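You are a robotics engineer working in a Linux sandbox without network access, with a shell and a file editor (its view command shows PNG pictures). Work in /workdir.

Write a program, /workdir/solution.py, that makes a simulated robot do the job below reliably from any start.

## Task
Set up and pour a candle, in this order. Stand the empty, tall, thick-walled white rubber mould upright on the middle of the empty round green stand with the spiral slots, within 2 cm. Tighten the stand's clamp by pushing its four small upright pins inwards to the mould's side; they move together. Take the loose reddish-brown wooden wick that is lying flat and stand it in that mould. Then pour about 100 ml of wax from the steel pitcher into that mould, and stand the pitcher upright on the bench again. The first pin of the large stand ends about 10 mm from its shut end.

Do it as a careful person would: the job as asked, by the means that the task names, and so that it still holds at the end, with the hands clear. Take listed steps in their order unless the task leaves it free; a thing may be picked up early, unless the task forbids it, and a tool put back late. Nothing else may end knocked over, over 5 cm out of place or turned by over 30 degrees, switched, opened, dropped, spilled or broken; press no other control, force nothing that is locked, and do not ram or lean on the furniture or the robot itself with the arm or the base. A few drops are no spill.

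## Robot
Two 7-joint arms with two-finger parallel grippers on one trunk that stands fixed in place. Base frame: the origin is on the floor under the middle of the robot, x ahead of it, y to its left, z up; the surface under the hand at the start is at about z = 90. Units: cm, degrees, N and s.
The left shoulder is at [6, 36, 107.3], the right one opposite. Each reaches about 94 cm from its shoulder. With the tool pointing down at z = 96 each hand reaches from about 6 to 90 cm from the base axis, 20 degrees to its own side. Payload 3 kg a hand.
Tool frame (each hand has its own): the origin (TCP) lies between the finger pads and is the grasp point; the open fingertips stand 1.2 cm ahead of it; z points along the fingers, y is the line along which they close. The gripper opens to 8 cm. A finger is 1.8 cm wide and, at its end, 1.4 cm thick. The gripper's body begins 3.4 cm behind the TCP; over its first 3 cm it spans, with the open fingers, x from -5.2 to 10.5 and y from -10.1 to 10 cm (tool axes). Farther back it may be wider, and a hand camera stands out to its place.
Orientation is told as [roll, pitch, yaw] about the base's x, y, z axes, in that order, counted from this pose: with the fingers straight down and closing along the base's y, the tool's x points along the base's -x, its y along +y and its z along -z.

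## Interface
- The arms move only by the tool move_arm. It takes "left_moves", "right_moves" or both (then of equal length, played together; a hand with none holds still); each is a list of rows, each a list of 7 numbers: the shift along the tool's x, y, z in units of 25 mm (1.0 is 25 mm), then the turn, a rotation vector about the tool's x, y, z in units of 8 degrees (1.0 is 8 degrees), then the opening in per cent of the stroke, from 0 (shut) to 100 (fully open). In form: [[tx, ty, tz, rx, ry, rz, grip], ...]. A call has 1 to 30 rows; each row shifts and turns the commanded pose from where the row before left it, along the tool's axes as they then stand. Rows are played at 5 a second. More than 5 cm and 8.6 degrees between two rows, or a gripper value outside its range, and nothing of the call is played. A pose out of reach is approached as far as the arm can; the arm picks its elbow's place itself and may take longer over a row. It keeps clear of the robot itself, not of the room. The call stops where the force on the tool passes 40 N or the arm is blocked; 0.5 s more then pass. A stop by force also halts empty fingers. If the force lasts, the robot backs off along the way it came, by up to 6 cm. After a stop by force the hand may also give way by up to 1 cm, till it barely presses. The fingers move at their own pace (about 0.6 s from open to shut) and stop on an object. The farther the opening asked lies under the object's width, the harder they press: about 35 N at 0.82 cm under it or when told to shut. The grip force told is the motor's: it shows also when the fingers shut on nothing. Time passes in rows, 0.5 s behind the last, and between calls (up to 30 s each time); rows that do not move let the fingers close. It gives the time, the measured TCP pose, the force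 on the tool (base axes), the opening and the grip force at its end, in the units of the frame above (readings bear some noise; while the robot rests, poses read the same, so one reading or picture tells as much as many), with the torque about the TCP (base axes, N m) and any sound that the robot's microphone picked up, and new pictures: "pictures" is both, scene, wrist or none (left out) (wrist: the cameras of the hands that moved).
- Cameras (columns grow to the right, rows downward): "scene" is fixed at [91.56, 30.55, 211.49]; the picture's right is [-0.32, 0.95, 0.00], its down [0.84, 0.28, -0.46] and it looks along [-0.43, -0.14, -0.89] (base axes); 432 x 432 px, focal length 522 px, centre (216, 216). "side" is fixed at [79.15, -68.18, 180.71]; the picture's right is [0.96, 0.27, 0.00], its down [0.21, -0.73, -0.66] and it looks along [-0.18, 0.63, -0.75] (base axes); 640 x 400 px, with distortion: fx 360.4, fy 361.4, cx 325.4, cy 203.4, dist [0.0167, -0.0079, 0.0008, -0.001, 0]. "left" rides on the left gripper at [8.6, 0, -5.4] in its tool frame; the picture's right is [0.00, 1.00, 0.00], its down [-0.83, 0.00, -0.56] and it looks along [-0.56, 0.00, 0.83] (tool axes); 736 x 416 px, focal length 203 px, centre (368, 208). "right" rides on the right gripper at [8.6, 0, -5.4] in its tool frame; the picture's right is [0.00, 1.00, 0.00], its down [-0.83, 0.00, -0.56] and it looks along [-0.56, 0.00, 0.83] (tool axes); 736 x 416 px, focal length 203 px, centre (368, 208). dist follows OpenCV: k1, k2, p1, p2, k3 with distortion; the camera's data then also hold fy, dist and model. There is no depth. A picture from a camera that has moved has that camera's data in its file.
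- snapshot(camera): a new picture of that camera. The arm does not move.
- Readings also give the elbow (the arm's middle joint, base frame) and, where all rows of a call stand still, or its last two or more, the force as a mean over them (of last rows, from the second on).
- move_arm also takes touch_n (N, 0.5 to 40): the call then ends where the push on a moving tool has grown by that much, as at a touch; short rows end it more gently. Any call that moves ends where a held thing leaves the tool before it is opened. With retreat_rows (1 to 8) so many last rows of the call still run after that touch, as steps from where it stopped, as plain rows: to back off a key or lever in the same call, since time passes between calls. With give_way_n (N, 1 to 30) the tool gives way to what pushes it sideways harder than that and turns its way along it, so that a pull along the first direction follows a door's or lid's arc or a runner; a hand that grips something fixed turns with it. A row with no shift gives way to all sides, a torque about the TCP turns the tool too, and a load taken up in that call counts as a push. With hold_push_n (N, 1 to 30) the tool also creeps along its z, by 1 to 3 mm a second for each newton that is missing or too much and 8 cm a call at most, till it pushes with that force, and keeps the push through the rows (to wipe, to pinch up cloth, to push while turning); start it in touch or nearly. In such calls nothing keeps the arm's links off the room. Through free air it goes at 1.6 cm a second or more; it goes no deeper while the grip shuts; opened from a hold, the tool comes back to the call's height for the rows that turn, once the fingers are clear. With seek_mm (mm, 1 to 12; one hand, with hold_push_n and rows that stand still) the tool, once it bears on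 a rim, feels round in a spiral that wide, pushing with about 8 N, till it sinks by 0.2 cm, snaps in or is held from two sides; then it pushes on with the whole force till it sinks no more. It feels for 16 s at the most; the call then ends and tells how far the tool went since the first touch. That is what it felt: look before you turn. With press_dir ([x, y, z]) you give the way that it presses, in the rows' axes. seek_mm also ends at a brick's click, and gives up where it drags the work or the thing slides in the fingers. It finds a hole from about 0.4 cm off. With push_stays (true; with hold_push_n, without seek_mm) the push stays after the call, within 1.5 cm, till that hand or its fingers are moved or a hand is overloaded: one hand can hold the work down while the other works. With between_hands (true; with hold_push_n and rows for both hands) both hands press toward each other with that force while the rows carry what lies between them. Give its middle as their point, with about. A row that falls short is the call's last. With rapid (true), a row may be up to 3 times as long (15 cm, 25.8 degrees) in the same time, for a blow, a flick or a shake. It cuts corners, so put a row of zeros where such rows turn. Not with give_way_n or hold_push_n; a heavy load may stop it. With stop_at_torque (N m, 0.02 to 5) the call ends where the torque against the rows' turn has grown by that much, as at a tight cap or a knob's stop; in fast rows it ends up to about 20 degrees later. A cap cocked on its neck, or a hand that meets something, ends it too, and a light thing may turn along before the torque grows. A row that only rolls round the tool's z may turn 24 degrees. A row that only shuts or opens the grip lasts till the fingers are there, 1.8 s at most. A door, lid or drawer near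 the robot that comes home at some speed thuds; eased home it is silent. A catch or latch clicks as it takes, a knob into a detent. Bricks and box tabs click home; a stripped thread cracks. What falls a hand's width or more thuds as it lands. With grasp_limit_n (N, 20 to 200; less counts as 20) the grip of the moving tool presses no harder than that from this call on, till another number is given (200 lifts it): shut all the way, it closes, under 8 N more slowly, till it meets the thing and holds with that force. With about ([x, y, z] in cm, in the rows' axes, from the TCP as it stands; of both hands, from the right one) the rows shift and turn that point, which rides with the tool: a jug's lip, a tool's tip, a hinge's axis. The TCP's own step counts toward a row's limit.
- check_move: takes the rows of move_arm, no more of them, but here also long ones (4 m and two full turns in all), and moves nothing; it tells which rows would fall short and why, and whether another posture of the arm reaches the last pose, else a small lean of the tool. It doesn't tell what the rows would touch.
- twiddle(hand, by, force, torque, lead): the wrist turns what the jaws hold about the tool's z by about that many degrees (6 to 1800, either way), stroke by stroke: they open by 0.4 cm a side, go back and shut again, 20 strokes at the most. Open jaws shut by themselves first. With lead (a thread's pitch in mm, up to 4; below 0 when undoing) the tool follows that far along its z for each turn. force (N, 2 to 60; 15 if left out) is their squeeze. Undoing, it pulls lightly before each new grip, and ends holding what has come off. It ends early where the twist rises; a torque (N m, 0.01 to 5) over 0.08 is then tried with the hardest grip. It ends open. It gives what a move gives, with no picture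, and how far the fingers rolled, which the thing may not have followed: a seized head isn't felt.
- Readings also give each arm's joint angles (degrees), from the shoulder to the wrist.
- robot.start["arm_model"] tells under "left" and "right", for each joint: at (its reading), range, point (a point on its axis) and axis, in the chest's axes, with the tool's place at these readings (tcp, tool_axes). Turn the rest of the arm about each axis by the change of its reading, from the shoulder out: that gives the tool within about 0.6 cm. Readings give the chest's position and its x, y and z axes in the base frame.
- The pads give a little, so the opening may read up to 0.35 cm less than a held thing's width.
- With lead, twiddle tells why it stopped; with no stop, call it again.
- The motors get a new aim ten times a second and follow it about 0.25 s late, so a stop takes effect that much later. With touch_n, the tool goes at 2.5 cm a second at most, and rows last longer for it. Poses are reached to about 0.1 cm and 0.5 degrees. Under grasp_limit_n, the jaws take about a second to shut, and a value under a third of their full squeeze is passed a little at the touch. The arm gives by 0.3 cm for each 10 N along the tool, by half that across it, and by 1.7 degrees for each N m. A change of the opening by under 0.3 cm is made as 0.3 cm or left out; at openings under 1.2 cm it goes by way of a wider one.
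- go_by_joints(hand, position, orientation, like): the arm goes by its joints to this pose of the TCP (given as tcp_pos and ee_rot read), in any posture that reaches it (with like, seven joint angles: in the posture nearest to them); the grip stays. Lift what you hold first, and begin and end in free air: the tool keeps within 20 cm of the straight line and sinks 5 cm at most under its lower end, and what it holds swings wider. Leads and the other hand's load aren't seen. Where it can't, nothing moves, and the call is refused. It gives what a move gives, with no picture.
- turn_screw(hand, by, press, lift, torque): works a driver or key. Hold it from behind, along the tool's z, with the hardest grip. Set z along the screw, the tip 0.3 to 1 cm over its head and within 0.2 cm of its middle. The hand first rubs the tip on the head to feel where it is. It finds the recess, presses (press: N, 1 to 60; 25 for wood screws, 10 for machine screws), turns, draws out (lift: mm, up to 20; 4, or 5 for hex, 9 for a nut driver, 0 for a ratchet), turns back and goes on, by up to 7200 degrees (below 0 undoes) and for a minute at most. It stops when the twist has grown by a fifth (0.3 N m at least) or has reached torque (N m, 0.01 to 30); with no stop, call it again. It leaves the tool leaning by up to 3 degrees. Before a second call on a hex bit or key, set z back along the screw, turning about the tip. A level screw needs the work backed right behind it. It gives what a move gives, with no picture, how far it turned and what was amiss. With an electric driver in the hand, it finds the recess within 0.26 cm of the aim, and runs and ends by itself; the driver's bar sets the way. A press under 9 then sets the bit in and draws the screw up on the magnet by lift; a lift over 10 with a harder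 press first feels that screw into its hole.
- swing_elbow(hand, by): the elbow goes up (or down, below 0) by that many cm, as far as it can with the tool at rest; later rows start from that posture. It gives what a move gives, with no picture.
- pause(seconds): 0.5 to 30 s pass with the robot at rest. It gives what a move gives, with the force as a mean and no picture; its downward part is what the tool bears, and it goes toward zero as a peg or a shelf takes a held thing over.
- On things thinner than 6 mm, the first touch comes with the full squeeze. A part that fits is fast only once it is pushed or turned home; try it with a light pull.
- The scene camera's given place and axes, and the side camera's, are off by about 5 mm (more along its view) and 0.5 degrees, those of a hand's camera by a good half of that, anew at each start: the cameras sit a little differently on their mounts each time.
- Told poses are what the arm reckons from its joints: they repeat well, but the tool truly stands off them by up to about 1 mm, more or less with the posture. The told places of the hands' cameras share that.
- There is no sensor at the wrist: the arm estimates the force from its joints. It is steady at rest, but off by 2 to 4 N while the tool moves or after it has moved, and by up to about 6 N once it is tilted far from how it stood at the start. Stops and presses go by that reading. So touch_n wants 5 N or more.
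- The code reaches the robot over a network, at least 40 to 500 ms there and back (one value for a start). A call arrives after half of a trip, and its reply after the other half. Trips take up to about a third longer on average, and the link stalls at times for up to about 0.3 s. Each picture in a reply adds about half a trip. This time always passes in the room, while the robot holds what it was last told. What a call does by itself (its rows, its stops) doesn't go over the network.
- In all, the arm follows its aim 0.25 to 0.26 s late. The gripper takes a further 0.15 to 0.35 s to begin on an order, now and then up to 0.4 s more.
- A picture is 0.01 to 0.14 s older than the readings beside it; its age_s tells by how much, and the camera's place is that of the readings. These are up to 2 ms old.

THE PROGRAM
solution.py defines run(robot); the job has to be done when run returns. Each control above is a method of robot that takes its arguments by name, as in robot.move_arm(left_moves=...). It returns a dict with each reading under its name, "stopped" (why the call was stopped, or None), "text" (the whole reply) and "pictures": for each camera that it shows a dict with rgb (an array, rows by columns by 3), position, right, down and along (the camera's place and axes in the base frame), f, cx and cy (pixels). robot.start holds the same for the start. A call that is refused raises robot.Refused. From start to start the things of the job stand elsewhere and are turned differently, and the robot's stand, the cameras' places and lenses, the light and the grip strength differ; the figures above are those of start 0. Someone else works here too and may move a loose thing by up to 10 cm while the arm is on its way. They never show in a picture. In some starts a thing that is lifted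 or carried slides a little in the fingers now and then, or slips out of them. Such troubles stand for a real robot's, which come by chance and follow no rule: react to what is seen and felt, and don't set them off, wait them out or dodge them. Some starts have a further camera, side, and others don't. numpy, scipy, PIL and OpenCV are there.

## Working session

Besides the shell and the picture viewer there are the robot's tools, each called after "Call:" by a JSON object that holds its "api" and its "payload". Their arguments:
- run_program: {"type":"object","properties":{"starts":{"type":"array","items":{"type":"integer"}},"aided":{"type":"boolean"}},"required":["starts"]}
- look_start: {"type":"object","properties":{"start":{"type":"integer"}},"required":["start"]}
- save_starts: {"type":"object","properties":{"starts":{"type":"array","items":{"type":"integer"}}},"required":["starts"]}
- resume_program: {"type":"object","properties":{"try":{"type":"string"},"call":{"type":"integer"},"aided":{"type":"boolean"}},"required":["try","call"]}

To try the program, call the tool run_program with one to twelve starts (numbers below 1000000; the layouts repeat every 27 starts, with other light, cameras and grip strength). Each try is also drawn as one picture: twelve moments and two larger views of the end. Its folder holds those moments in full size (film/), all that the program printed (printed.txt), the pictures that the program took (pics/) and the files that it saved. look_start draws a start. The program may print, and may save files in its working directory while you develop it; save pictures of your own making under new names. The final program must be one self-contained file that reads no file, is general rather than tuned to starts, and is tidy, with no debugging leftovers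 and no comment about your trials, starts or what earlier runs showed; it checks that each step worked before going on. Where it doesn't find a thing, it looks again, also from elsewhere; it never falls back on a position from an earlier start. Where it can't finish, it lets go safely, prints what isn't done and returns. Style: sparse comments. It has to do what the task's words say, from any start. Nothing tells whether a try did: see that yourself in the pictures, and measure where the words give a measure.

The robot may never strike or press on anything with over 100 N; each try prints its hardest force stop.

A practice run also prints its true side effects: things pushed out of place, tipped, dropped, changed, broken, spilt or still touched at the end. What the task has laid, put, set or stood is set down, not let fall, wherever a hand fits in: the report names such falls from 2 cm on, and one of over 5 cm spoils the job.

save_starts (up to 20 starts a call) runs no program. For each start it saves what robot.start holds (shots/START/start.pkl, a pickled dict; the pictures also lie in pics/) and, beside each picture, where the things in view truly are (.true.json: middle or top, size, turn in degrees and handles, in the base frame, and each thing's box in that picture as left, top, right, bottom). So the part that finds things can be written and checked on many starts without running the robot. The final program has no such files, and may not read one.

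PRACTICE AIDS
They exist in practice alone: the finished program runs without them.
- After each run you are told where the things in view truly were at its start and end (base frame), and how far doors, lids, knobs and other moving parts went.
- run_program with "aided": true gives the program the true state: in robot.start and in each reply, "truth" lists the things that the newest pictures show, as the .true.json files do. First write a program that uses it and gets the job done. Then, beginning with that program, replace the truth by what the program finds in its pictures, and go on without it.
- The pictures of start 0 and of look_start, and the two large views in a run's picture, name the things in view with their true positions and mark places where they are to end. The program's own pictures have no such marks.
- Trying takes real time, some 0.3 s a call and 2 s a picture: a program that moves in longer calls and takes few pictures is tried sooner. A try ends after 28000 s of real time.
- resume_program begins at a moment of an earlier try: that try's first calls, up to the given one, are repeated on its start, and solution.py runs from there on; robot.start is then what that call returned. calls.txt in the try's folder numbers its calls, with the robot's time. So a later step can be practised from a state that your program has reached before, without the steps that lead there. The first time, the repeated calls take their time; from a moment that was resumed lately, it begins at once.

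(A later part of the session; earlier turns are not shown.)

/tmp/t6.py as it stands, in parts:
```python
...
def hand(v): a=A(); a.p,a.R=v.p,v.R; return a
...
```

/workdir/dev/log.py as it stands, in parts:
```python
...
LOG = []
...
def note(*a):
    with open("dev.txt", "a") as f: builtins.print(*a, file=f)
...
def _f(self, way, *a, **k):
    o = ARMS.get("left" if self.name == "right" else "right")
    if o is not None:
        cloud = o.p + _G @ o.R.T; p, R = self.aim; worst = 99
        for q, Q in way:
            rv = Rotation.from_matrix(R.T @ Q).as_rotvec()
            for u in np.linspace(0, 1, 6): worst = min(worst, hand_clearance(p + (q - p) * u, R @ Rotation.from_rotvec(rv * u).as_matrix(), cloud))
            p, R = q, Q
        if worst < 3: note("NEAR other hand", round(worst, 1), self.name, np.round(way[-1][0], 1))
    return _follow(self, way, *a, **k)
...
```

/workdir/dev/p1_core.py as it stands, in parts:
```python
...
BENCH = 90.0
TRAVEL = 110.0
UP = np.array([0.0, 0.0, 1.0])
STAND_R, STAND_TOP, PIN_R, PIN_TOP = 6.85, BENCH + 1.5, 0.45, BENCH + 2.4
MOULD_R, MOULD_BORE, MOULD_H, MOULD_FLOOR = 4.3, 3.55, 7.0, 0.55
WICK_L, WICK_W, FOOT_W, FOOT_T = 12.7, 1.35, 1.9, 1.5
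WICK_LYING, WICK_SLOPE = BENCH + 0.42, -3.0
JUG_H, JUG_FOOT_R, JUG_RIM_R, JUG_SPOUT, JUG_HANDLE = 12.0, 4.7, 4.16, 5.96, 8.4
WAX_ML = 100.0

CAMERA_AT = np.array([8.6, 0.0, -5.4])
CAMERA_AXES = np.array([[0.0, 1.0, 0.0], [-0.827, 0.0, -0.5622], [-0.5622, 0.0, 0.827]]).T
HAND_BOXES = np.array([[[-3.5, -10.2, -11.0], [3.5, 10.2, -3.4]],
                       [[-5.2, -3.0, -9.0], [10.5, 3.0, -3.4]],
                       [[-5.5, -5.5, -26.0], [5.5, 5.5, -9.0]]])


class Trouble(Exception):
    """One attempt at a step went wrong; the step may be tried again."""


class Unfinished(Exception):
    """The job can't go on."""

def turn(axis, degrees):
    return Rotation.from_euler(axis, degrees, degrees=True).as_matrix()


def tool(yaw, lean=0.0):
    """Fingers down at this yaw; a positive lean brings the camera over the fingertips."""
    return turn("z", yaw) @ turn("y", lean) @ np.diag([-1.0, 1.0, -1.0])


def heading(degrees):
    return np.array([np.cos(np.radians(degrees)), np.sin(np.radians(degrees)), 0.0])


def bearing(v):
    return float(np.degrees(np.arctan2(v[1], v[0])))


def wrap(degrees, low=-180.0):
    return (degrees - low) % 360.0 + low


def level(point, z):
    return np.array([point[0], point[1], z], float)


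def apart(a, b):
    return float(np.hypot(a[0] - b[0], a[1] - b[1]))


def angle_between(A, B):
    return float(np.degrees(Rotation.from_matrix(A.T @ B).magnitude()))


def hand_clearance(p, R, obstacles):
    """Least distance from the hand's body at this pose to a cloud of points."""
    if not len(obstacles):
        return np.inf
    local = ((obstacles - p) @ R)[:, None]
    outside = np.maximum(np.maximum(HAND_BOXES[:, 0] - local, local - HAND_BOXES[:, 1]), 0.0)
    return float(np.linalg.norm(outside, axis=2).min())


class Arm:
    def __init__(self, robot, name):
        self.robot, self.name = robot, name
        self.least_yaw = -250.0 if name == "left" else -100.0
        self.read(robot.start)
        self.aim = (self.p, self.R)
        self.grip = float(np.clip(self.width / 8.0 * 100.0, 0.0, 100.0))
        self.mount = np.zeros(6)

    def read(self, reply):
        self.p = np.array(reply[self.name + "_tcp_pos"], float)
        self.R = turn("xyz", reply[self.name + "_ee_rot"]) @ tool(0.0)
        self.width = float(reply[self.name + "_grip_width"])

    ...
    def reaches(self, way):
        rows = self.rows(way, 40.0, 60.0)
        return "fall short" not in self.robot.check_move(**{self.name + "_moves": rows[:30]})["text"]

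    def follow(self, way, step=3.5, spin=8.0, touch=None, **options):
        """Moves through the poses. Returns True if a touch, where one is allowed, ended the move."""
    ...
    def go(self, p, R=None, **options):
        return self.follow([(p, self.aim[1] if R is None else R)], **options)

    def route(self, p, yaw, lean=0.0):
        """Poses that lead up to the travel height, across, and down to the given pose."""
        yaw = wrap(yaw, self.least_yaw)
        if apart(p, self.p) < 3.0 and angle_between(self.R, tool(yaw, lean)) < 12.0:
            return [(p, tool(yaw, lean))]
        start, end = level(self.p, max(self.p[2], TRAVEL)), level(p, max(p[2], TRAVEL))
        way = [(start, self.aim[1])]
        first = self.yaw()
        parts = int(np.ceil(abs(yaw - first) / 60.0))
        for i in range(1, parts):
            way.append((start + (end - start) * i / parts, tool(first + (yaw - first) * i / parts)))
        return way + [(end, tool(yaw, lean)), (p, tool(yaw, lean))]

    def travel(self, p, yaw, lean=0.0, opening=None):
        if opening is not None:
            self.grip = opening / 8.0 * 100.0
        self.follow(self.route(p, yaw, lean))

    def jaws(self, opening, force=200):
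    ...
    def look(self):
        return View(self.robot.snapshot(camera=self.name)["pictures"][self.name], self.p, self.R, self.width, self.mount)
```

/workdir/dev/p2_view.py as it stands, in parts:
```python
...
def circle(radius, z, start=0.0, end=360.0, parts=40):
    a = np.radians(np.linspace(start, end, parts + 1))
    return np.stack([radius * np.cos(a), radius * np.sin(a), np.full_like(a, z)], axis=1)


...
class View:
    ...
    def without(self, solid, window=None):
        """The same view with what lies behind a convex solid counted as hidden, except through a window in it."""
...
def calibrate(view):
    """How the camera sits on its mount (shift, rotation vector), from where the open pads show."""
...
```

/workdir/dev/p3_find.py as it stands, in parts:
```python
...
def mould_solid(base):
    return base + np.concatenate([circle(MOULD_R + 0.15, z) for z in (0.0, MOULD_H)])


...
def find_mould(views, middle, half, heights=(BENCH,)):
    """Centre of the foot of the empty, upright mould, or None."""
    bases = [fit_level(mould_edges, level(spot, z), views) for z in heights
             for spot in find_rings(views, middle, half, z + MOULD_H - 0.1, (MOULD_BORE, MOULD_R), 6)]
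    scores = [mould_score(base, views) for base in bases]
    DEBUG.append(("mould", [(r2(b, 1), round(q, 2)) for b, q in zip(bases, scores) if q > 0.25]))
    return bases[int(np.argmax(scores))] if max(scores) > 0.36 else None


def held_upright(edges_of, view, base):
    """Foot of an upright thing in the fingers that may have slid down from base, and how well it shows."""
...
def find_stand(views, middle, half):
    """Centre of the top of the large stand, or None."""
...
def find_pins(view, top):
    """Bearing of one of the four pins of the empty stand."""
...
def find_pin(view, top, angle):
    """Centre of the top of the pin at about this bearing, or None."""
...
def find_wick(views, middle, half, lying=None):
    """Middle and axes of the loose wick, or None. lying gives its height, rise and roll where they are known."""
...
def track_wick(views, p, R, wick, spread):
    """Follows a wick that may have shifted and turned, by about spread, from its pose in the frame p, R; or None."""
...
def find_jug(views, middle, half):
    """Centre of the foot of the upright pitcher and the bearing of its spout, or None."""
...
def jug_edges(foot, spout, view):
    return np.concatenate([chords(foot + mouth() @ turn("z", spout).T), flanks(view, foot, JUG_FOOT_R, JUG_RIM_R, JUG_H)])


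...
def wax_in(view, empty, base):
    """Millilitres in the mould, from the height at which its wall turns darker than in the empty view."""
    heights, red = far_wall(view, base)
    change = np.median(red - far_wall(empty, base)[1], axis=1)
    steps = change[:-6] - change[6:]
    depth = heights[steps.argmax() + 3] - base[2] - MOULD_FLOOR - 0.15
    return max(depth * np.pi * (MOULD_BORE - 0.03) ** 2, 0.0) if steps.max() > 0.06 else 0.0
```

```bash
cd /workdir; sed -i 's/if max(scores) > 0.36 else None/if max(scores) > 0.42 else None/; s/if q > 0.25\]))/if q > 0.37]))/' dev/p3_find.py
cat > dev/p4_task.py <<'E'


def rise(wick):
    return float(np.degrees(np.arcsin(wick[1][2, 0])))


def wick_point(wick, from_foot):
    return wick[0] + wick[1][:, 0] * (from_foot - WICK_L / 2.0)


def in_frame(p, R, wick):
    return R.T @ (wick[0] - p), R.T @ wick[1]


def in_room(p, R, wick):
    return p + R @ wick[0], R @ wick[1]


def tip_grip(wick, closing):
    """Pose of a hand that points down the wick and has its tip between the pads."""
    z = -wick[1][:, 0]
    x = np.cross(closing, z) / np.linalg.norm(np.cross(closing, z))
    return wick_point(wick, WICK_L - 0.8), np.column_stack([x, np.cross(z, x), z])


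def jug_grip(foot, spout, side=90.0):
    """Pose of a hand with one finger inside the pitcher and the other behind its handle."""
    return foot - JUG_GRIP[0] * heading(spout) + JUG_GRIP[1] * UP, tool(spout + side)


def pouring(lip, tilt, slid):
    """Pose of that hand when the lip is at this point and the pitcher tips towards the robot."""
    axes = turn("z", 180.0) @ turn("y", tilt)
    return lip + axes @ [-JUG_GRIP[0] - JUG_SPOUT + 0.2, 0.0, JUG_GRIP[1] + slid - JUG_H], axes @ tool(90.0)


class Job:
    def __init__(self, robot):
        self.robot = robot
        self.left, self.right = Arm(robot, "left"), Arm(robot, "right")
        self.stand = self.pin_bearing = self.mould = self.wick = self.jug = self.empty = None
        self.wick_disturbed = False
        self.ml, self.tilt = 0.0, 45.0

    def search(self, arm, name, find, middle):
        """Looks for a thing round this point, from one place after another."""
        for shift, height, yaw in LOOKOUTS:
            place = (level(middle + shift * np.array([1.0, arm.side, 0.0]), BENCH + height), -arm.side * yaw, 15.0)
            if arm.reaches(arm.route(*place)):
                arm.travel(*place, opening=8.0)
                found = find([arm.look()], middle, 24.0)
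                if found is not None:
                    return found
        raise Unfinished(f"the {name} was not found")

    @staticmethod
    def approach(arm, thing, hover, find_again, opening):
        """Hovers over a loose thing until a fresh look finds it under the hand."""
        for _ in range(6):
            arm.travel(*hover(thing), opening=opening)
            thing = find_again(arm.look(), thing)
            if thing is None:
                raise Trouble("the thing is no longer where it was")
            p, yaw = hover(thing)[:2]
            if apart(p, arm.p) < 0.35 and abs(wrap(yaw - arm.yaw())) < 4.0:
                return thing
        raise Trouble("the hand could not be lined up")

    def park_left(self):
        self.left.travel(level(self.stand + [-2.0, 32.0, 0.0], BENCH + 30.0), 0.0, 15.0, opening=8.0)

    def watch(self, back, height, lean):
        """Points the right camera at the stand from its side."""
        self.right.travel(level(self.stand + [0.0, -back, 0.0], BENCH + height), -90.0, lean, opening=8.0)

    def measure_setup(self, view):
        """Updates where the mould on the stand and the stand itself are; returns the mould's offset."""
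        mould = find_mould([view], self.stand, 14.0, (STAND_TOP,))
        stand = None if mould is None else find_stand([view.without(mould_solid(mould))], mould, 10.0)
        if stand is None:
            raise Trouble("the mould is not seen on the stand")
        self.mould, self.stand = mould, stand
        return mould - stand

    def look_round(self):
        self.left.travel(np.array([53.0, 36.0, BENCH + 30.0]), 0.0, 15.0, opening=8.0)
        self.stand = self.search(self.right, "stand", find_stand, np.array([55.0, -2.0, BENCH]))
        self.park_left()
        self.jug = find_jug([self.left.look()], self.stand + JUG_AREA, 26.0)
        self.right.travel(level(self.stand, BENCH + 22.0) - tool(-90.0, 25.0) @ CAMERA_AT, -90.0, 25.0)
        view = self.right.look()
        stand = find_stand([view], self.stand, 14.0)
        if stand is None:
            raise Trouble("the stand is not seen from above")
        self.stand, self.pin_bearing = stand, wrap(find_pins(view, stand) + 45.0) % 90.0 - 135.0

    def find_loose_mould(self, views, middle, half):
        base = find_mould(views, middle, half)
        if base is None or apart(base, self.stand) < STAND_R + MOULD_R:
            base = find_mould(views, middle, half, (BENCH, STAND_TOP, PIN_TOP))
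        return base

    def place_mould(self):
        arm = self.right
        for last in (False, False, True):
            base = self.mould
            if base is None:
                base = self.search(arm, "mould", self.find_loose_mould, self.stand + MOULD_AREA)
            self.mould = None
            base = self.approach(arm, base, lambda base: (base + MOULD_GRIP + 7.5 * UP, 0.0),
                                 lambda view, base: self.find_loose_mould([view], base, 15.0), 3.6)
            try:
                arm.reach_in(base + MOULD_GRIP, tool(0.0))
                foot, score = held_upright(mould_edges, arm.look(), base)
                if score < 0.35 or apart(foot, base) > 0.8:
                    raise Trouble("the mould's wall is not between the fingers")
                arm.jaws(0.0)
                self.carry_mould()
            except Trouble:
                if 0.4 < arm.width < 1.4:
                    arm.set_down(base + MOULD_GRIP, 3.2)
                raise
            offset = self.measure_setup(arm.look())
            DEBUG.append(("offset", r2(offset)))
            if np.abs(offset).max() < (0.5 if last else 0.14):
                return
        raise Trouble("the mould is not on the middle of the stand")

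    def held_mould(self):
        """Foot of the mould in the right hand; also updates where the stand is."""
        arm = self.right
        view = arm.look()
        foot, score = held_upright(mould_edges, view, arm.p - MOULD_GRIP - [0.0, 0.08, 0.0])
        if not 0.4 < arm.width < 1.4 or score < 0.3:
            raise Trouble("the mould is not upright in the hand")
        if apart(foot, self.stand) < 3.0:
            stand = find_stand([view.without(mould_solid(foot))], self.stand, 15.0)
            if stand is None:
                raise Trouble("the stand is no longer where it was")
            self.stand = stand
        return foot

    def carry_mould(self):
        arm = self.right

        def shift(foot, z):
            return arm.aim[0] + level(self.stand, z) - foot

        arm.go(level(arm.p, PIN_TOP + 1.9 + MOULD_GRIP[2]), step=1.5)
        foot = self.held_mould()
        arm.go(level(arm.p, shift(foot, PIN_TOP + 1.9)[2]))
        for _ in range(3):
            arm.go(level(arm.p + self.stand - foot, arm.aim[0][2]), step=2.5)
            foot = self.held_mould()
            if apart(foot, self.stand) < 0.6:
                break
        else:
            raise Trouble("the mould could not be brought over the stand")
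        for _ in range(4):
            arm.go(shift(foot, STAND_TOP + 0.7), step=1.0)
            foot = self.held_mould()
            if apart(foot, self.stand) < 0.05:
                break
        arm.go(shift(foot, STAND_TOP - 0.6), step=0.3, touch=6)
        arm.jaws(3.2)
        arm.go(arm.p + 6.0 * UP, step=2.0)

    def tighten_clamp(self):
        arm, out = self.right, heading(self.pin_bearing)

        def station(radius, height):
            return level(self.stand + radius * out, BENCH + height), tool(self.pin_bearing, 52.0)

        def pin_gap():
            view = arm.look()
            if np.linalg.norm(self.measure_setup(view)) > 1.5:
                raise Unfinished("the mould has left the middle of the stand")
            pin = find_pin(view, self.stand, self.pin_bearing)
            if pin is None:
                raise Trouble("the pin is not seen")
            DEBUG.append(("pin gap", r2(apart(pin, self.stand) - MOULD_R - PIN_R), r2(self.mould - self.stand)))
            return apart(pin, self.stand) - MOULD_R - PIN_R, (pin - self.stand) @ heading(self.pin_bearing + 90.0)

        arm.travel(station(11.0, 12.0)[0], self.pin_bearing, 52.0, opening=0.0)
        gap, aside = pin_gap()
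        for push in range(3):
            aside = aside * heading(self.pin_bearing + 90.0)
            arm.reach_in(station(8.0, 3.3)[0] + aside, station(8.0, 3.3)[1])
            arm.go(station(5.55 - 0.15 * push, 3.2)[0] + aside, step=0.4, touch=10 + 3 * push)
            arm.follow([station(8.3, 4.0), station(11.0, 12.0)], step=2.0)
            gap, aside = pin_gap()
            if gap < 0.1 + 0.08 * push:
                return
        raise Trouble("the pins have not come up to the mould")

    def obstacles(self):
        """Points on the stand, the mould and the pitcher."""
        rings = [self.mould + circle(r, z) for r, z in ((STAND_R, 0.0), (MOULD_R + 0.9, 0.9), (2.0, MOULD_H))]
        rings += [self.mould + circle(MOULD_R, z) for z in np.linspace(0.0, MOULD_H, 8)]
        if self.jug is not None:
            foot, spout = self.jug
            rings += [foot + circle(JUG_FOOT_R, z) for z in np.linspace(0.0, JUG_H, 7)]
            rings += [np.linspace(foot + 4.0 * UP, foot + JUG_H * UP, 5) + r * heading(spout) for r in (-JUG_HANDLE, JUG_SPOUT)]
        return np.concatenate(rings)

    def past_mould(self, view):
        return view.without(mould_solid(self.mould), self.mould + circle(MOULD_BORE, MOULD_H))

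    def locate_wick(self):
        """The wick's pose, and its height, rise and roll if it lies on the bench."""
        arm, middle = self.right, self.stand + WICK_AREA
        if not self.wick_disturbed:
            arm.travel(level(middle + [0.0, -8.0, 0.0], BENCH + 20.0), 90.0, opening=8.0)
            wick = find_wick([arm.look()], middle, 18.0, WICK_FLAT)
            if wick is not None:
                return wick, WICK_FLAT
        views = [self.left.look()]
        for i, (shift, yaw, lean) in enumerate(WICK_LOOKOUTS):
            place = (level(self.stand + shift, BENCH + 22.0), yaw, lean)
            if arm.reaches(arm.route(*place)):
                arm.travel(*place, opening=8.0)
                views.append(arm.look())
            wick = find_wick([self.past_mould(view) for view in views], middle, 24.0) if i >= 2 else None
            if wick is not None:
                roll = np.degrees(np.arctan2(wick[1][2, 1], wick[1][2, 2]))
                if abs(rise(wick)) > 8.0 or wick[0][2] > BENCH + 1.2:
                    return wick, None
                return wick, WICK_FLAT if abs(wrap(2.0 * roll)) < 90.0 else WICK_ON_EDGE
        raise Unfinished("the wick was not found")

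    def side_grip(self, wick):
        """Place, yaw and lean of the right hand for a grip near the wick's foot, or None if there is no room."""
        yaw, lean = bearing(wick[1][:, 0]), -rise(wick) * (abs(rise(wick)) > 8.0)
        R = tool(yaw, lean)
        for from_foot in (2.5, 1.9, 3.3):
            p = wick_point(wick, from_foot) - 0.75 * R[:, 2]
            p = level(p, max(p[2], BENCH + 1.35))
            if wrap(yaw, self.right.least_yaw) < 230.0 and hand_clearance(p, R, self.obstacles(), 3.4) > 0.4:
                return p, yaw, lean
        return None

    def drag_wick(self, wick):
        """Draws the wick into the open with the shut fingertips."""
        arm, obstacles = self.right, self.obstacles()
        options = []
        for from_foot in np.arange(2.2, WICK_L - 0.5, 1.0):
            spot = wick_point(wick, from_foot)
            goal = self.stand + WICK_AREA if apart(spot, self.mould) > 17.0 else None
            pull = heading(bearing(spot - self.mould if goal is None else goal - spot))
            twist = np.clip(wrap(90.0 - bearing(wick[1][:, 0])), -50.0, 50.0)
            for yaw in np.arange(-90.0, 200.0, 15.0):
                for lean in (0.0, 25.0, 45.0):
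                    R = tool(yaw, lean)
                    p = spot + (1.2 * np.cos(np.radians(lean)) + 0.9 * np.sin(np.radians(lean))) * UP - 1.2 * level(R[:, 2], 0.0)
                    way = [(p + 6.0 * pull * u, turn("z", twist * u) @ R) for u in (0.0, 0.5, 1.0)]
                    room = min(hand_clearance(q, Q, obstacles, 0.0) for q, Q in way)
                    if room > 0.4 and -90.0 <= yaw + twist <= 225.0:
                        cost = lean / 25.0 + 0.2 * abs(from_foot - 4.5) + abs(yaw - 45.0) / 150.0 - min(room, 2.0)
                        options.append((cost, yaw, lean, way))
        for _, yaw, lean, way in sorted(options, key=lambda option: option[0])[:8]:
            above = way[0][0] + 9.0 * UP
            if arm.reaches(arm.route(above, yaw, lean) + way):
                arm.travel(above, yaw, lean, opening=0.0)
                arm.reach_in(way[0][0] + 1.0 * UP, way[0][1])
                arm.go(way[0][0] - 0.8 * UP, step=0.2, touch=5)
                arm.follow([(level(q, arm.p[2] - 0.03), Q) for q, Q in way[1:]], step=0.6, spin=5.0)
                arm.go(arm.p + 9.0 * UP, step=2.0)
                return
        raise Unfinished("the wick lies where the hand can't get at it")

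    def hand_over(self, wick):
        """The right hand lifts the lying wick and the left takes its tip. Returns its pose in the left hand."""
        right, left = self.right, self.left
        p, yaw, lean = self.side_grip(wick)
        held = in_frame(p, tool(yaw, lean), wick)
        right.reach_in(p + 1.5 * UP, tool(yaw, lean))
        right.go(p, step=0.5, touch=6)
        right.jaws(0.0, force=20)
        offer = level(self.stand + HANDOVER, BENCH + 13.0), tool(90.0, -50.0)
        try:
            right.go(right.p + 3.5 * UP, step=1.5)
            high = max(right.p[2] + 3.0, offer[0][2])
            turned = wrap(yaw, right.least_yaw)
            right.follow([(level(right.p, high), right.aim[1]),
                          (level((right.p + offer[0]) / 2.0, high), tool((turned + 90.0) / 2.0, -20.0)), offer], step=2.5)
            if right.width < 0.03:
                raise Trouble("the wick is not in the right hand")
            q, Q = tip_grip(in_room(right.p, right.R, held), right.R[:, 2])
            left.grip = 40.0
            left.follow(left.route(q - 10.0 * Q[:, 2], 0.0)[:-1] + [(q - 10.0 * Q[:, 2], Q), (q - 3.5 * Q[:, 2], Q)])
            held = track_wick([right.look(), left.look()], right.p, right.R, held, PINCH_PLAY)
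            if held is None:
                raise Trouble("the wick is not seen in the right hand")
            wick = in_room(right.p, right.R, held)
            left.reach_in(*tip_grip(wick, right.R[:, 2]), step=1.0)
        except Trouble:
            if left.grip < 100.0:
                left.go(left.p - 8.0 * left.R[:, 2])
                self.park_left()
            if right.width > 0.03:
                right.set_down(level(self.stand + HANDOVER + [0.0, 3.0, 0.0], BENCH + 1.35), 3.4, tool(90.0))
            raise
        left.jaws(0.0, force=20)
        right.jaws(3.6)
        back = right.p - 6.0 * right.R[:, 2]
        right.follow([(back, right.aim[1]), (back + [0.0, -10.0, 3.0], right.aim[1])], step=2.5)
        return in_frame(left.p, left.R, wick)

    def take_by_tip(self, wick):
        """The left hand takes a standing or leaning wick. Returns its pose in that hand."""
        left = self.left
        self.right.travel(level(self.stand + [-4.0, -42.0, 0.0], TRAVEL), self.right.yaw())
        normal = wick[1][:, 2]
        p, R = tip_grip(wick, normal * np.sign(normal @ heading(60.0)))
        left.grip = 40.0
        left.follow(left.route(p - 6.0 * R[:, 2], bearing(R[:, 1]) - 90.0)[:-1] + [(p - 6.0 * R[:, 2], R)])
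        left.reach_in(p, R, step=1.0)
        left.jaws(0.0, force=20)
        return in_frame(left.p, left.R, wick)

    def take_wick(self):
        for _ in range(5):
            wick, lying = self.locate_wick()
            if rise(wick) > 35.0:
                self.wick_disturbed = True
                return self.take_by_tip(wick)
            if lying and self.side_grip(wick):
                def hover(wick):
                    return level(wick_point(wick, 2.5), BENCH + 9.0), bearing(wick[1][:, 0])

                wick = self.approach(self.right, wick, hover,
                                     lambda view, wick: find_wick([self.past_mould(view)], wick[0], 18.0, lying), 3.4)
            self.wick_disturbed = True
            grip = self.side_grip(wick)
            if grip and rise(wick) > -35.0:
                if not lying:
                    self.right.travel(grip[0] + 8.0 * UP, *grip[1:], opening=3.4)
                return self.hand_over(wick)
            self.drag_wick(wick)
        raise Unfinished("the wick could not be brought into the open")

    def stand_wick(self):
        left = self.left
        self.park_left()
        held = self.take_wick()
        floor = self.mould + MOULD_FLOOR * UP

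        def upright(foot):
            """The left hand's pose that stands the held wick on this point."""
            along = tool(0.0) @ held[1][:, 0]
            R = Rotation.align_vectors([UP], [along])[0].as_matrix() @ tool(0.0)
            return foot - R @ wick_point(held, 0.0), R

        try:
            over = upright(self.mould + (MOULD_H + 1.8) * UP)
            left.follow([(level(left.p, max(left.p[2] + 2.0, over[0][2])), left.aim[1]),
                         (level(left.p, over[0][2]), over[1]), over], step=2.5, spin=6.0)
            self.right.travel(level(self.stand + [0.0, -31.0, 0.0], TRAVEL), -90.0, 65.0, opening=8.0)
            self.watch(20.0, 19.0, 65.0)
            views = [left.look(), self.right.look()]
            seen = track_wick(views, left.p, left.R, held, PINCH_PLAY)
            if seen is None:
                raise Trouble("the wick is not in the left hand")
            held = seen
            left.go(*upright(self.mould + (MOULD_H + 1.5) * UP))
            left.reach_in(*upright(floor + 1.5 * UP))
        except Trouble:
            left.go(level(left.p, max(left.p[2], TRAVEL + 2.0)))
            self.right.travel(level(self.stand + [-4.0, -42.0, 0.0], TRAVEL), self.right.yaw())
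            p, R = upright(level(self.stand + HANDOVER + [0.0, 4.0, 0.0], BENCH))
            left.set_down(p, 2.4, R)
            raise
        left.go(*upright(floor - 0.3 * UP), step=0.3, touch=5)
        wick = in_frame(floor, np.eye(3), in_room(*upright(floor), held))
        left.jaws(2.4)
        left.go(left.p + 8.0 * UP, step=2.0)
        views = [self.past_mould(arm.look()) for arm in (left, self.right)]
        wick = track_wick(views, floor, np.eye(3), wick, STANDING_PLAY)
        if wick is None or rise(wick) < 82.0:
            raise Trouble("the wick does not stand in the mould")
        self.wick = in_room(floor, np.eye(3), wick)

    def take_jug(self):
        """Lifts the pitcher, after turning it if the wrist can't take it as it stands."""
        arm = self.left

        def side(jug):
            return 90.0 if -235.0 < wrap(jug[1] + 90.0, arm.least_yaw) < 88.0 else -90.0

        def hover(jug):
            return level(jug_grip(*jug)[0], BENCH + JUG_H + 6.0), jug[1] + side(jug)

        jug = self.search(arm, "pitcher", find_jug, self.stand + JUG_AREA)
        for _ in range(3):
            jug = self.approach(arm, jug, hover, lambda view, jug: find_jug([view], jug[0], 17.0), 6.8)
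            foot, spout = self.jug = jug
            p, R = jug_grip(foot, spout, side(jug))
            arm.reach_in(p, R)
            seen, score = held_upright(lambda foot, view: jug_edges(foot, spout, view), arm.look(), foot)
            if score < 0.2 or apart(seen, foot) > 1.0:
                raise Trouble("the pitcher is not between the fingers")
            try:
                if not 3.8 < arm.jaws(0.0) < 5.2:
                    raise Trouble("the fingers missed the pitcher's handle")
                arm.go(p + JUG_LIFT * UP, step=1.0)
                if side(jug) == 90.0:
                    return jug
                arm.follow([jug_grip(foot + JUG_LIFT * UP, spout - turned, -90.0) for turned in (35.0, 70.0)], step=1.5, spin=6.0)
            except Trouble:
                self.release_jug()
                raise
            self.release_jug()
            jug = foot, spout - 70.0
        raise Trouble("the pitcher could not be turned")

    def release_jug(self):
        """Stands the pitcher on the bench if it is in the hand, and takes the fingers out of it."""
        arm = self.left
        if arm.width > 3.8:
            arm.go(level(arm.p, BENCH + JUG_GRIP[1] - 0.8), step=0.5, touch=8)
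        arm.jaws(6.8 if arm.width > 3.8 else 4.0)
        arm.go(level(arm.p, BENCH + JUG_H + 6.0), step=2.0)

    def jug_slide(self):
        """How far the upright pitcher has slid down in the fingers."""
        arm = self.left
        spout = arm.yaw() - 90.0
        expected = arm.p + JUG_GRIP[0] * heading(spout) - JUG_GRIP[1] * UP
        foot, score = held_upright(lambda foot, view: jug_edges(foot, spout, view), arm.look(), expected)
        if not 3.8 < arm.width < 5.2 or score < 0.2 or expected[2] - foot[2] > 1.2:
            raise Trouble("the pitcher is not firmly in the hand")
        return max(expected[2] - foot[2] - 0.1, 0.0)

    def jug_way(self, foot):
        """Upright poses that lead the lifted pitcher round the stand to where the pour begins."""
        angle, radius, yaw = wrap(bearing(foot - self.mould), -90.0), apart(foot, self.mould), self.left.yaw()
        way = []
        for u in np.linspace(0.0, 1.0, 9):
            place = self.mould + (radius + (15.0 - radius) * min(1.3 * u, 1.0)) * heading(angle + (55.0 - angle) * u)
            way.append(jug_grip(level(place, BENCH + JUG_LIFT), yaw - 90.0 - (90.0 + yaw) * u))
        return way

    def fill(self, lip, slid):
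        """Tips the pitcher on in small steps while the other camera reads the level."""
        arm = self.left
        if self.empty is None:
            self.empty = self.right.look()
        for _ in range(3):
            arm.go(*pouring(lip, self.tilt, slid), step=1.5, spin=2.0)
            while self.tilt < 100.0:
                before, self.ml = self.ml, wax_in(self.right.look(), self.empty, self.mould)
                gain = self.ml - before
                DEBUG.append(("wax", self.tilt, round(self.ml)))
                if self.ml + 0.7 * gain > WAX_ML - 1.0 or gain < -30.0:
                    break
                if self.ml > 30.0 and gain > max((WAX_ML - self.ml) / 4.0, 2.5):
                    self.robot.pause(seconds=0.8)
                else:
                    self.tilt += 1.5 if self.ml < 30.0 else 1.0 if self.ml < 60.0 else 0.5
                    arm.go(*pouring(lip, self.tilt, slid), spin=1.0)
            arm.go(*pouring(lip, 33.0, slid), step=1.5, spin=4.0)
            self.ml = wax_in(self.right.look(), self.empty, self.mould)
            DEBUG.append(("wax at rest", round(self.ml)))
            if self.ml > WAX_ML - 7.0:
                return
            self.tilt -= 1.0
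        raise Unfinished(f"only {self.ml:.0f} ml are seen in the mould")

    def pour(self):
        arm = self.left
        self.park_left()
        self.watch(13.5, 10.5, 58.0)
        mould = find_mould([self.right.look()], self.mould, 14.0, (STAND_TOP,))
        if mould is None:
            raise Trouble("the mould is not seen on the stand")
        if apart(mould, self.mould) > 0.4:
            self.mould = mould
        foot, _ = self.take_jug()
        way = self.jug_way(foot)
        try:
            self.jug_slide()
            if self.ml <= WAX_ML - 7.0:
                arm.follow(way[1:], step=1.5, spin=6.0)
                slid = self.jug_slide()
                beyond = np.clip(wick_point(self.wick, WICK_L)[0] - self.mould[0], 0.0, 0.8)
                lip = self.mould + [1.25 + beyond, 1.0, MOULD_H + 5.5]
                way += [pouring(self.mould + [3.5, 6.0, MOULD_H + 7.0], 20.0, slid), pouring(lip, 33.0, slid)]
                arm.follow(way[-2:], step=1.0, spin=4.0)
                self.fill(lip, slid)
        finally:
            if arm.width > 3.8:
                nearest = int(np.argmin([np.linalg.norm(p - arm.p) + 0.1 * angle_between(R, arm.R) for p, R in way]))
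                try:
                    arm.follow(way[nearest::-1], step=1.3, spin=5.0)
                finally:
                    self.release_jug()
            else:
                self.release_jug()
        jug = find_jug([arm.look()], foot, 15.0)
        if jug is None or apart(jug[0], foot) > 3.0:
            raise Trouble("the pitcher is not seen upright in its place")

    def check_result(self):
        self.park_left()
        self.watch(20.0, 19.0, 65.0)
        view = self.right.look()
        floor = self.mould + MOULD_FLOOR * UP
        wick = track_wick([view.without(mould_solid(self.mould))], floor, np.eye(3),
                          in_frame(floor, np.eye(3), self.wick), STANDING_PLAY)
        if wick is None or rise(wick) < 75.0:
            raise Unfinished("the wick no longer stands upright")

    def withdraw(self):
        """Lifts both hands clear of the work."""
        for arm in (self.left, self.right):
            try:
                if arm.grip == 0.0 and arm.p[2] < TRAVEL - 5.0:
                    arm.jaws(3.2)
                arm.go(level(arm.p, max(arm.p[2], TRAVEL + 2.0)), step=2.0)
            except Trouble as trouble:
                print(trouble)

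    def attempt(self, step):
        for _ in range(5):
            try:
                return step()
            except (Trouble, self.robot.Refused) as trouble:
                print(f"Trying again: {trouble}")
                self.withdraw()
        raise Unfinished("it went wrong five times")


def run(robot):
    job = Job(robot)
    for arm in (job.left, job.right):
        arm.mount = calibrate(arm.look())
    steps = [("finding the stand", job.look_round), ("setting the mould on the stand", job.place_mould),
             ("tightening the clamp", job.tighten_clamp), ("standing the wick in the mould", job.stand_wick),
             ("pouring and putting the pitcher back", job.pour), ("the last check", job.check_result)]
    for i, (_, step) in enumerate(steps):
        try:
            job.attempt(step)
        except Unfinished as reason:
            job.withdraw()
            print(f"Stopped, because {reason}. Not done: {'; '.join(name for name, _ in steps[i:])}.")
            return
    print(f"Done; about {job.ml:.0f} ml poured.")
E
python3 - <<'E'
s=open('/workdir/dev/p1_core.py').read()
s=s.replace('''WICK_LYING, WICK_SLOPE = BENCH + 0.42, -3.0
''','''WICK_FLAT, WICK_ON_EDGE = (BENCH + 0.42, -3.0, 0.0), (BENCH + 0.8, -1.2, 90.0)
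''')
s=s.replace('''WAX_ML = 100.0
''','''WAX_ML = 100.0

MOULD_GRIP = np.array([0.0, -3.9, 5.0])
JUG_GRIP, JUG_LIFT = (6.25, 9.1), 3.2
PINCH_PLAY = (0.5, 0.05, 0.5, 0.7, 6.0, 0.7)
STANDING_PLAY = (0.7, 0.7, 0.03, 8.0, 8.0, 8.0)

# Where each search begins and where the hands meet, counted from the stand.
MOULD_AREA, WICK_AREA, JUG_AREA = np.array([[2.0, -22.0, 0.0], [-6.0, -12.0, 0.0], [-8.0, 28.0, 0.0]])
HANDOVER = np.array([-4.0, -19.0, 0.0])
LOOKOUTS = [(np.array([x, y, 0.0]), height, yaw) for x, y, height, yaw in (
    (1, 6, 28, 0), (-8, 0, 26, 0), (0, 14, 30, 60), (6, -4, 26, 0), (-10, 12, 32, -40))]
WICK_LOOKOUTS = [(np.array([x, y, 0.0]), yaw, lean) for x, y, yaw, lean in (
    (-4, -24, 90, 0), (-10, -8, 0, 0), (6, -18, -50, 45), (2, 2, -30, 25), (-10, -28, 45, 0))]
''')
s=s.replace('''def hand_clearance(p, R, obstacles):
    """Least distance from the hand's body at this pose to a cloud of points."""
    if not len(obstacles):
        return np.inf
    local = ((obstacles - p) @ R)[:, None]
    outside = np.maximum(np.maximum(HAND_BOXES[:, 0] - local, local - HAND_BOXES[:, 1]), 0.0)
    return float(np.linalg.norm(outside, axis=2).min())
''','''def hand_clearance(p, R, obstacles, opening):
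    """Least distance from the hand at this pose to a cloud of points."""
    half = opening / 2.0
    fingers = [[[-1.0, -half - 1.6, -0.5], [1.0, half + 1.6, 1.2]], [[-1.0, -half - 2.9, -3.4], [1.0, half + 2.9, -0.5]]]
    boxes = np.concatenate([HAND_BOXES, fingers])
    local = ((obstacles - p) @ R)[:, None]
    outside = np.maximum(np.maximum(boxes[:, 0] - local, local - boxes[:, 1]), 0.0)
    return float(np.linalg.norm(outside, axis=2).min())
''')
s=s.replace('''        self.least_yaw = -250.0 if name == "left" else -100.0
''','''        self.side, self.least_yaw = (1.0, -250.0) if name == "left" else (-1.0, -100.0)
''')
s=s.replace('''    def route(self, p, yaw, lean=0.0):''','''    def reach_in(self, p, R, step=2.0):
        if self.go(p, R, step=step, touch=8):
            raise Trouble(f"the {self.name} hand met something on its way")

    def set_down(self, p, opening, R=None):
        """Carries the load across, lowers it till it rests at about this pose, lets go and rises."""
        self.go(level(p, max(self.p[2], p[2] + 3.0)), R, step=2.0, spin=6.0)
        self.go(p - 0.5 * UP, step=0.5, touch=6)
        self.jaws(opening)
        self.go(self.p + 7.0 * UP, step=2.0)

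    def route(self, p, yaw, lean=0.0):''')
open('/workdir/dev/p1_core.py','w').write(s)
s=open('/workdir/dev/log.py').read()
s=s.replace(".as_matrix(), cloud))",".as_matrix(), cloud, self.width))")
s+='''
def r2(a, n=2): return None if a is None else np.round(a, n).tolist()
class _D:
    def append(self, x): note(f"[{len(LOG)}]", *x)
DEBUG = _D()
def print(*a): builtins.print(*a); note("PRINT", *a)
'''
open('/workdir/dev/log.py','w').write(s)
E
cat > dev/build.sh <<'E'
#!/bin/bash
cd /workdir
if [ "$1" = final ]; then
  cat dev/p1_core.py dev/p2_view.py dev/p3_find.py dev/p4_task.py | grep -v 'DEBUG.append' > solution.py
else
  cat dev/p1_core.py dev/p2_view.py dev/p3_find.py dev/p4_task.py dev/log.py $@ > solution.py
fi
python3 -c "import ast;ast.parse(open('solution.py').read())"; wc -l solution.py
E
chmod +x dev/build.sh; dev/build.sh; grep -n "WICK_LYING\|WICK_SLOPE" solution.py
```

```text
1300 solution.py
```

Call:
{"api": "run_program", "payload": {"starts": [7,5]}}

```text
start 7: the program ran to its end; ended at 88 s after 56 calls; force stops 0; side effects: none; picture: runs/019_start7/film.png
truly, at the start (base frame, cm): spare candle mould middle [61.1, -27.1, 93.5], turned 86.0 degrees; large centring stand top [55.0, 5.0, 91.5], turned -95.0 degrees; first pin of the large stand middle [55.0, -0.7, 91.9], slid to -0.5 (shut -0.6, open 1.9); spare wooden wick middle [45.0, -2.6, 90.4], turned 0.0 degrees; steel pouring pitcher middle [51.0, 46.7, 96.0], turned -73.0 degrees; bench casting area top [73.5, 5.0, 90.0], turned -90.0 degrees; third pin of the large stand middle [55.0, 10.6, 91.9], slid to -0.5 (shut -0.6, open 1.9); small flat lid mould middle [72.3, 17.0, 90.5], turned -90.0 degrees; small candle middle [78.8, 24.7, 93.3],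 turned 10.0 degrees; second pin of the large stand middle [60.6, 4.9, 91.9], slid to -0.5 (shut -0.6, open 1.9); thank-you card middle [65.5, 32.5, 90.0], turned -96.0 degrees; large stand spiral plate middle [55.0, 4.9, 91.2], turned to -14.0 degrees (shut -14.0, open 51.0); fourth pin of the large stand middle [49.4, 5.0, 91.9], slid to -0.5 (shut -0.6, open 1.9); large centring stand middle [55.0, 5.0, 90.4], turned -90.0 degrees; flat pot lid middle [71.8, 5.5, 90.3], turned -90.0 degrees; knobbed disc casting middle [80.6, 8.2, 92.2], turned -66.0 degrees
truly, at the end (base frame, cm): spare candle mould middle [67.3, -29.9, 93.5], turned 85.0 degrees; large centring stand top [55.0, 5.0, 91.5], turned -95.0 degrees; first pin of the large stand middle [55.0, -0.7, 91.9], slid to -0.5 (shut -0.6, open 1.9); spare wooden wick middle [45.0, -2.6, 90.4], turned 0.0 degrees; steel pouring pitcher middle [51.0, 46.7, 96.0], turned -73.0 degrees; bench casting area top [73.5, 5.0, 90.0], turned -90.0 degrees; vibrating plate middle [72.0, -51.0, 98.9], slid to 0.0 (shut -0.2, open 0.5); vibrating table middle [72.0, -51.0, 93.5], turned -90.0 degrees; vibrator switch middle [62.5, -52.0, 92.9], turned to -0.0 degrees (shut 0.0, open 50.0); vibration dial middle [62.7, -57.2, 93.4], turned to 0.0 degrees (shut 0.0, open 120.0); sponge middle [89.8, -37.1, 91.6]; large finned lid mould middle [84.3, -16.7, 92.0], turned -98.0 degrees; thank-you card middle [65.5, 32.5, 90.0], turned -96.0 degrees; ink pad middle [64.9, 45.5, 90.7], turned -90.0 degrees; flat disc casting middle [75.2, -5.9, 91.2], turned -90.0 degrees; large flat lid mould middle [75.2, -5.9, 90.7], turned -90.0 degrees
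truly, parts that move: first pin of the large stand slides from -6 (shut) to 19 (open) mm: -5 at the start, -5 to -5 on the way, -5 at the end; third pin of the large stand slides from -6 (shut) to 19 (open) mm: -5 at the start, -5 to -5 on the way, -5 at the end; second pin of the large stand slides from -6 (shut) to 19 (open) mm: -5 at the start, -5 to -5 on the way, -5 at the end; large stand spiral plate turns from -14 (shut) to 51 (open) degrees: -14 at the start, -14 to -14 on the way, -14 at the end; fourth pin of the large stand slides from -6 (shut) to 19 (open) mm: -5 at the start, -5 to -5 on the way, -5 at the end; ink pad lid turns from 0 (shut) to 180 (open) degrees: 180 at the start, 180 to 180 on the way, 180 at the end; vibrating plate slides from -2 (shut) to 5 (open) mm: 0 at the start, 0 to 0.2 on the way, 0 at the end; vibrator switch turns from 0 (shut) to 50 (open) degrees: -0 at the start, -0 to -0 on the way, -0 at the end
Trying again: the right hand met something on its way
Trying again: the right hand met something on its way
Trying again: the right hand met something on its way
Trying again: the right hand met something on its way
Trying again: the right hand met something on its way
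Stopped, because it went wrong five times. Not done: setting the mould on the stand; tightening the clamp; standing the wick in the mould; pouring and putting the pitcher back; the last check.

start 5: the program ran to its end; ended at 235 s after 148 calls; force stops 0; side effects: none; picture: runs/019_start5/film.png
truly, at the start (base frame, cm): spare candle mould middle [57.1, -11.6, 93.5], turned 177.0 degrees; large centring stand top [55.0, 5.0, 91.5], turned -95.0 degrees; first pin of the large stand middle [55.0, -0.7, 91.9], slid to -0.5 (shut -0.6, open 1.9); spare wooden wick middle [45.0, -2.6, 90.4], turned 0.0 degrees; steel pouring pitcher middle [50.7, 42.7, 96.0], turned 3.0 degrees; bench casting area top [73.5, 5.0, 90.0], turned -90.0 degrees; third pin of the large stand middle [55.0, 10.6, 91.9], slid to -0.5 (shut -0.6, open 1.9); vibrating plate middle [72.0, -51.0, 98.9], slid to 0.0 (shut -0.2, open 0.5); fourth pin of the large stand middle [49.4, 5.0, 91.9], slid to -0.5 (shut -0.6, open 1.9); large stand spiral plate middle [55.0, 4.9, 91.2], turned to -14.0 degrees (shut -14.0, open 51.0); second pin of the large stand middle [60.6, 4.9, 91.9], slid to -0.5 (shut -0.6, open 1.9); large finned lid mould middle [84.3, -16.7, 92.0], turned -98.0 degrees; large centring stand middle [55.0, 5.0, 90.4], turned -90.0 degrees; flat disc casting middle [75.2, -5.9, 91.2], turned -90.0 degrees; vibrator switch middle [62.5, -52.0, 92.9], turned to -0.0 degrees (shut 0.0, open 50.0); vibrating table middle [72.0, -51.0, 93.5], turned -90.0 degrees
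truly, at the end (base frame, cm): spare candle mould middle [55.1, 5.5, 95.0], turned -157.0 degrees; large centring stand top [55.1, 5.5, 91.5], turned -69.0 degrees; first pin of the large stand middle [55.1, 0.8, 91.9], slid to 0.43 (shut -0.6, open 1.9); spare wooden wick middle [55.1, 5.6, 98.4], turned 0.0 degrees; steel pouring pitcher middle [51.2, 44.6, 96.0], turned -64.0 degrees; bench casting area top [73.5, 5.0, 90.0], turned -90.0 degrees; second pin of the large stand middle [59.8, 5.5, 91.9], slid to 0.43 (shut -0.6, open 1.9); large stand spiral plate middle [55.1, 5.5, 91.2], turned to 11.9 degrees (shut -14.0, open 51.0); large centring stand middle [55.1, 5.5, 90.4], turned -90.0 degrees; flat disc casting middle [75.2, -5.9, 91.2], turned -90.0 degrees; large flat lid mould middle [75.2, -5.9, 90.7], turned -90.0 degrees; flat pot lid middle [71.8, 5.5, 90.3], turned -90.0 degrees; ink pad middle [64.9, 45.5, 90.7], turned -90.0 degrees; thank-you card middle [65.5, 32.5, 90.0], turned -96.0 degrees; large finned lid mould middle [84.3, -16.7, 92.0], turned -98.0 degrees; ink pad lid middle [72.2, 45.5, 90.3], turned to 180.0 degrees (shut 0.0, open 180.0)
truly, parts that move: first pin of the large stand slides from -6 (shut) to 19 (open) mm: -5 at the start, -5 to 4.3 on the way, 4.3 at the end; third pin of the large stand slides from -6 (shut) to 19 (open) mm: -5 at the start, -5 to 4.3 on the way, 4.3 at the end; vibrating plate slides from -2 (shut) to 5 (open) mm: 0 at the start, 0 to 0 on the way, 0 at the end; fourth pin of the large stand slides from -6 (shut) to 19 (open) mm: -5 at the start, -5 to 4.3 on the way, 4.3 at the end; large stand spiral plate turns from -14 (shut) to 51 (open) degrees: -14 at the start, -14 to 12 on the way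, 11.9 at the end; second pin of the large stand slides from -6 (shut) to 19 (open) mm: -5 at the start, -5 to 4.3 on the way, 4.3 at the end; vibrator switch turns from 0 (shut) to 50 (open) degrees: -0 at the start, -0 to -0 on the way, -0 at the end; ink pad lid turns from 0 (shut) to 180 (open) degrees: 180 at the start, 180 to 180 on the way, 180 at the end
Done; about 101 ml poured.
```

```bash
cd /workdir; cat runs/019_start7/dev.txt | head -30 | cut -c1-200; sed -n 1,30p runs/019_start7/calls.txt | cut -c1-220; cat runs/019_start5/dev.txt | cut -c1-170 | grep -v "wax [0-9]"
```

```text
[3] stand [54.86, 5.05, 91.5] 0.65
[4] jug [51.31, 45.51, 288.03] 0.93
[5] stand [54.94, 4.99, 91.5] 0.51
[5] pins 5.65 0.5600000023841858 89.0
[6] mould [([61.0, -27.1, 90.0], 0.66)]
[7] mould [([62.6, -27.8, 90.0], 0.65)]
[8] mould [([67.3, -29.8, 90.0], 0.67)]
[9] mould [([77.9, -21.2, 90.0], 0.43), ([67.2, -29.9, 90.0], 0.65), ([78.8, -20.4, 90.0], 0.4)]
PRINT Trying again: the right hand met something on its way
[10] mould [([67.2, -29.8, 90.0], 0.74)]
[11] mould [([67.3, -29.9, 90.0], 0.64), ([78.2, -20.8, 90.0], 0.47)]
PRINT Trying again: the right hand met something on its way
[12] mould [([67.2, -29.8, 90.0], 0.76)]
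[13] mould [([78.1, -20.7, 90.0], 0.46), ([67.3, -29.8, 90.0], 0.65)]
PRINT Trying again: the right hand met something on its way
[14] mould [([67.2, -29.8, 90.0], 0.74)]
[15] mould [([78.2, -20.8, 90.0], 0.46), ([67.3, -29.8, 90.0], 0.67)]
PRINT Trying again: the right hand met something on its way
[16] mould [([67.1, -29.8, 90.0], 0.75)]
[17] mould [([67.2, -29.9, 90.0], 0.65), ([78.0, -20.6, 90.0], 0.42)]
PRINT Trying again: the right hand met something on its way
PRINT Stopped, because it went wrong five times. Not done: setting the mould on the stand; tightening the clamp; standing the wick in the mould; pouring and putting the pitcher back; the last check.
1 0.1 s snapshot
2 0.6 s snapshot
3 3.2 s move_arm
4 3.4 s check_move
5 6.0 s move_arm
6 6.3 s snapshot
7 7.3 s move_arm
8 7.6 s snapshot
9 11.8 s move_arm
10 12.0 s snapshot
11 12.4 s check_move
12 16.3 s move_arm
13 16.6 s snapshot
14 20.0 s move_arm
15 20.2 s snapshot
16 21.5 s move_arm
17 21.7 s snapshot
18 24.3 s move_arm
19 24.6 s snapshot
20 28.8 s move_arm
21 29.7 s move_arm
22 32.3 s move_arm
23 32.5 s check_move
24 34.6 s move_arm
25 34.9 s snapshot
26 37.7 s move_arm
27 38.0 s snapshot
28 42.2 s move_arm
29 43.3 s move_arm
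30 45.9 s move_arm
[3] stand [55.06, 5.03, 91.5] 0.65
[4] jug [51.89, 42.72, 2.24] 0.91
[5] stand [54.93, 4.93, 91.5] 0.54
[5] pins 5.7 0.6200000047683716 89.0
[6] mould [([57.1, -11.6, 90.0], 0.68)]
[7] mould [([57.1, -11.6, 90.0], 0.67)]
[8] held [0.07, 0.03, -0.0] 0.59
[9] held [0.01, 0.01, -0.06] 0.55
[10] held [-0.0, 0.0, -0.01] 0.58
[10] stand [55.08, 4.96, 91.5] 0.53
[11] held [-0.0, 0.01, -0.02] 0.57
[11] stand [55.03, 5.0, 91.5] 0.57
[12] mould [([55.1, 5.0, 91.5], 0.67)]
[12] stand [55.1, 5.05, 91.5] 0.54
[12] offset [-0.05, -0.05, 0.0]
[13] mould [([55.0, 5.0, 91.5], 0.78)]
[13] stand [55.03, 5.11, 91.5] 0.65
[13] pin 0.42
[13] pin gap 0.9 [-0.03, -0.07, 0.0]
[14] mould [([55.1, 5.5, 91.5], 0.76)]
[14] stand [55.11, 5.55, 91.5] 0.68
[14] pin 0.65
[14] pin gap -0.02 [0.02, -0.04, 0.0]
[15] wick [45.0, -2.6, 90.4, 90.1, -3.0, 0.0] [0.9, 0.73]
[16] wick [45.0, -2.6, 90.4, 90.0, -3.0, 0.0] [0.94, 0.75]
[18] track [-0.44, -0.04, 0.02, -0.16, 0.6, -0.52] 0.67
[20] track [-0.03, -0.01, 0.53, 0.09, 0.73, 0.13] 0.65
[22] track [-0.07, 0.05, 0.0, 0.05, 0.3, -2.06] 0.64
[23] mould [([55.0, 5.6, 91.5], 0.51)]
[24] jug [51.89, 42.74, 2.38] 0.9
[25] jug [51.83, 42.83, 1.9] 0.92
[26] held [0.0, 0.03, 0.0] 0.53
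[27] jug [51.72, 43.3, 293.84] 0.84
[28] jug [51.77, 43.23, 293.59] 0.85
[29] held [0.19, 0.06, -0.14] 0.5
[30] held [0.12, 0.11, -0.04] 0.38
[31] held [0.25, 0.01, -0.32] 0.56
[52] wax at rest 101
[53] jug [51.69, 43.59, 296.1] 0.84
[54] track [-0.01, 0.09, -0.0, 0.22, -0.04, 0.03] 0.29
PRINT Done; about 101 ml poured.
```

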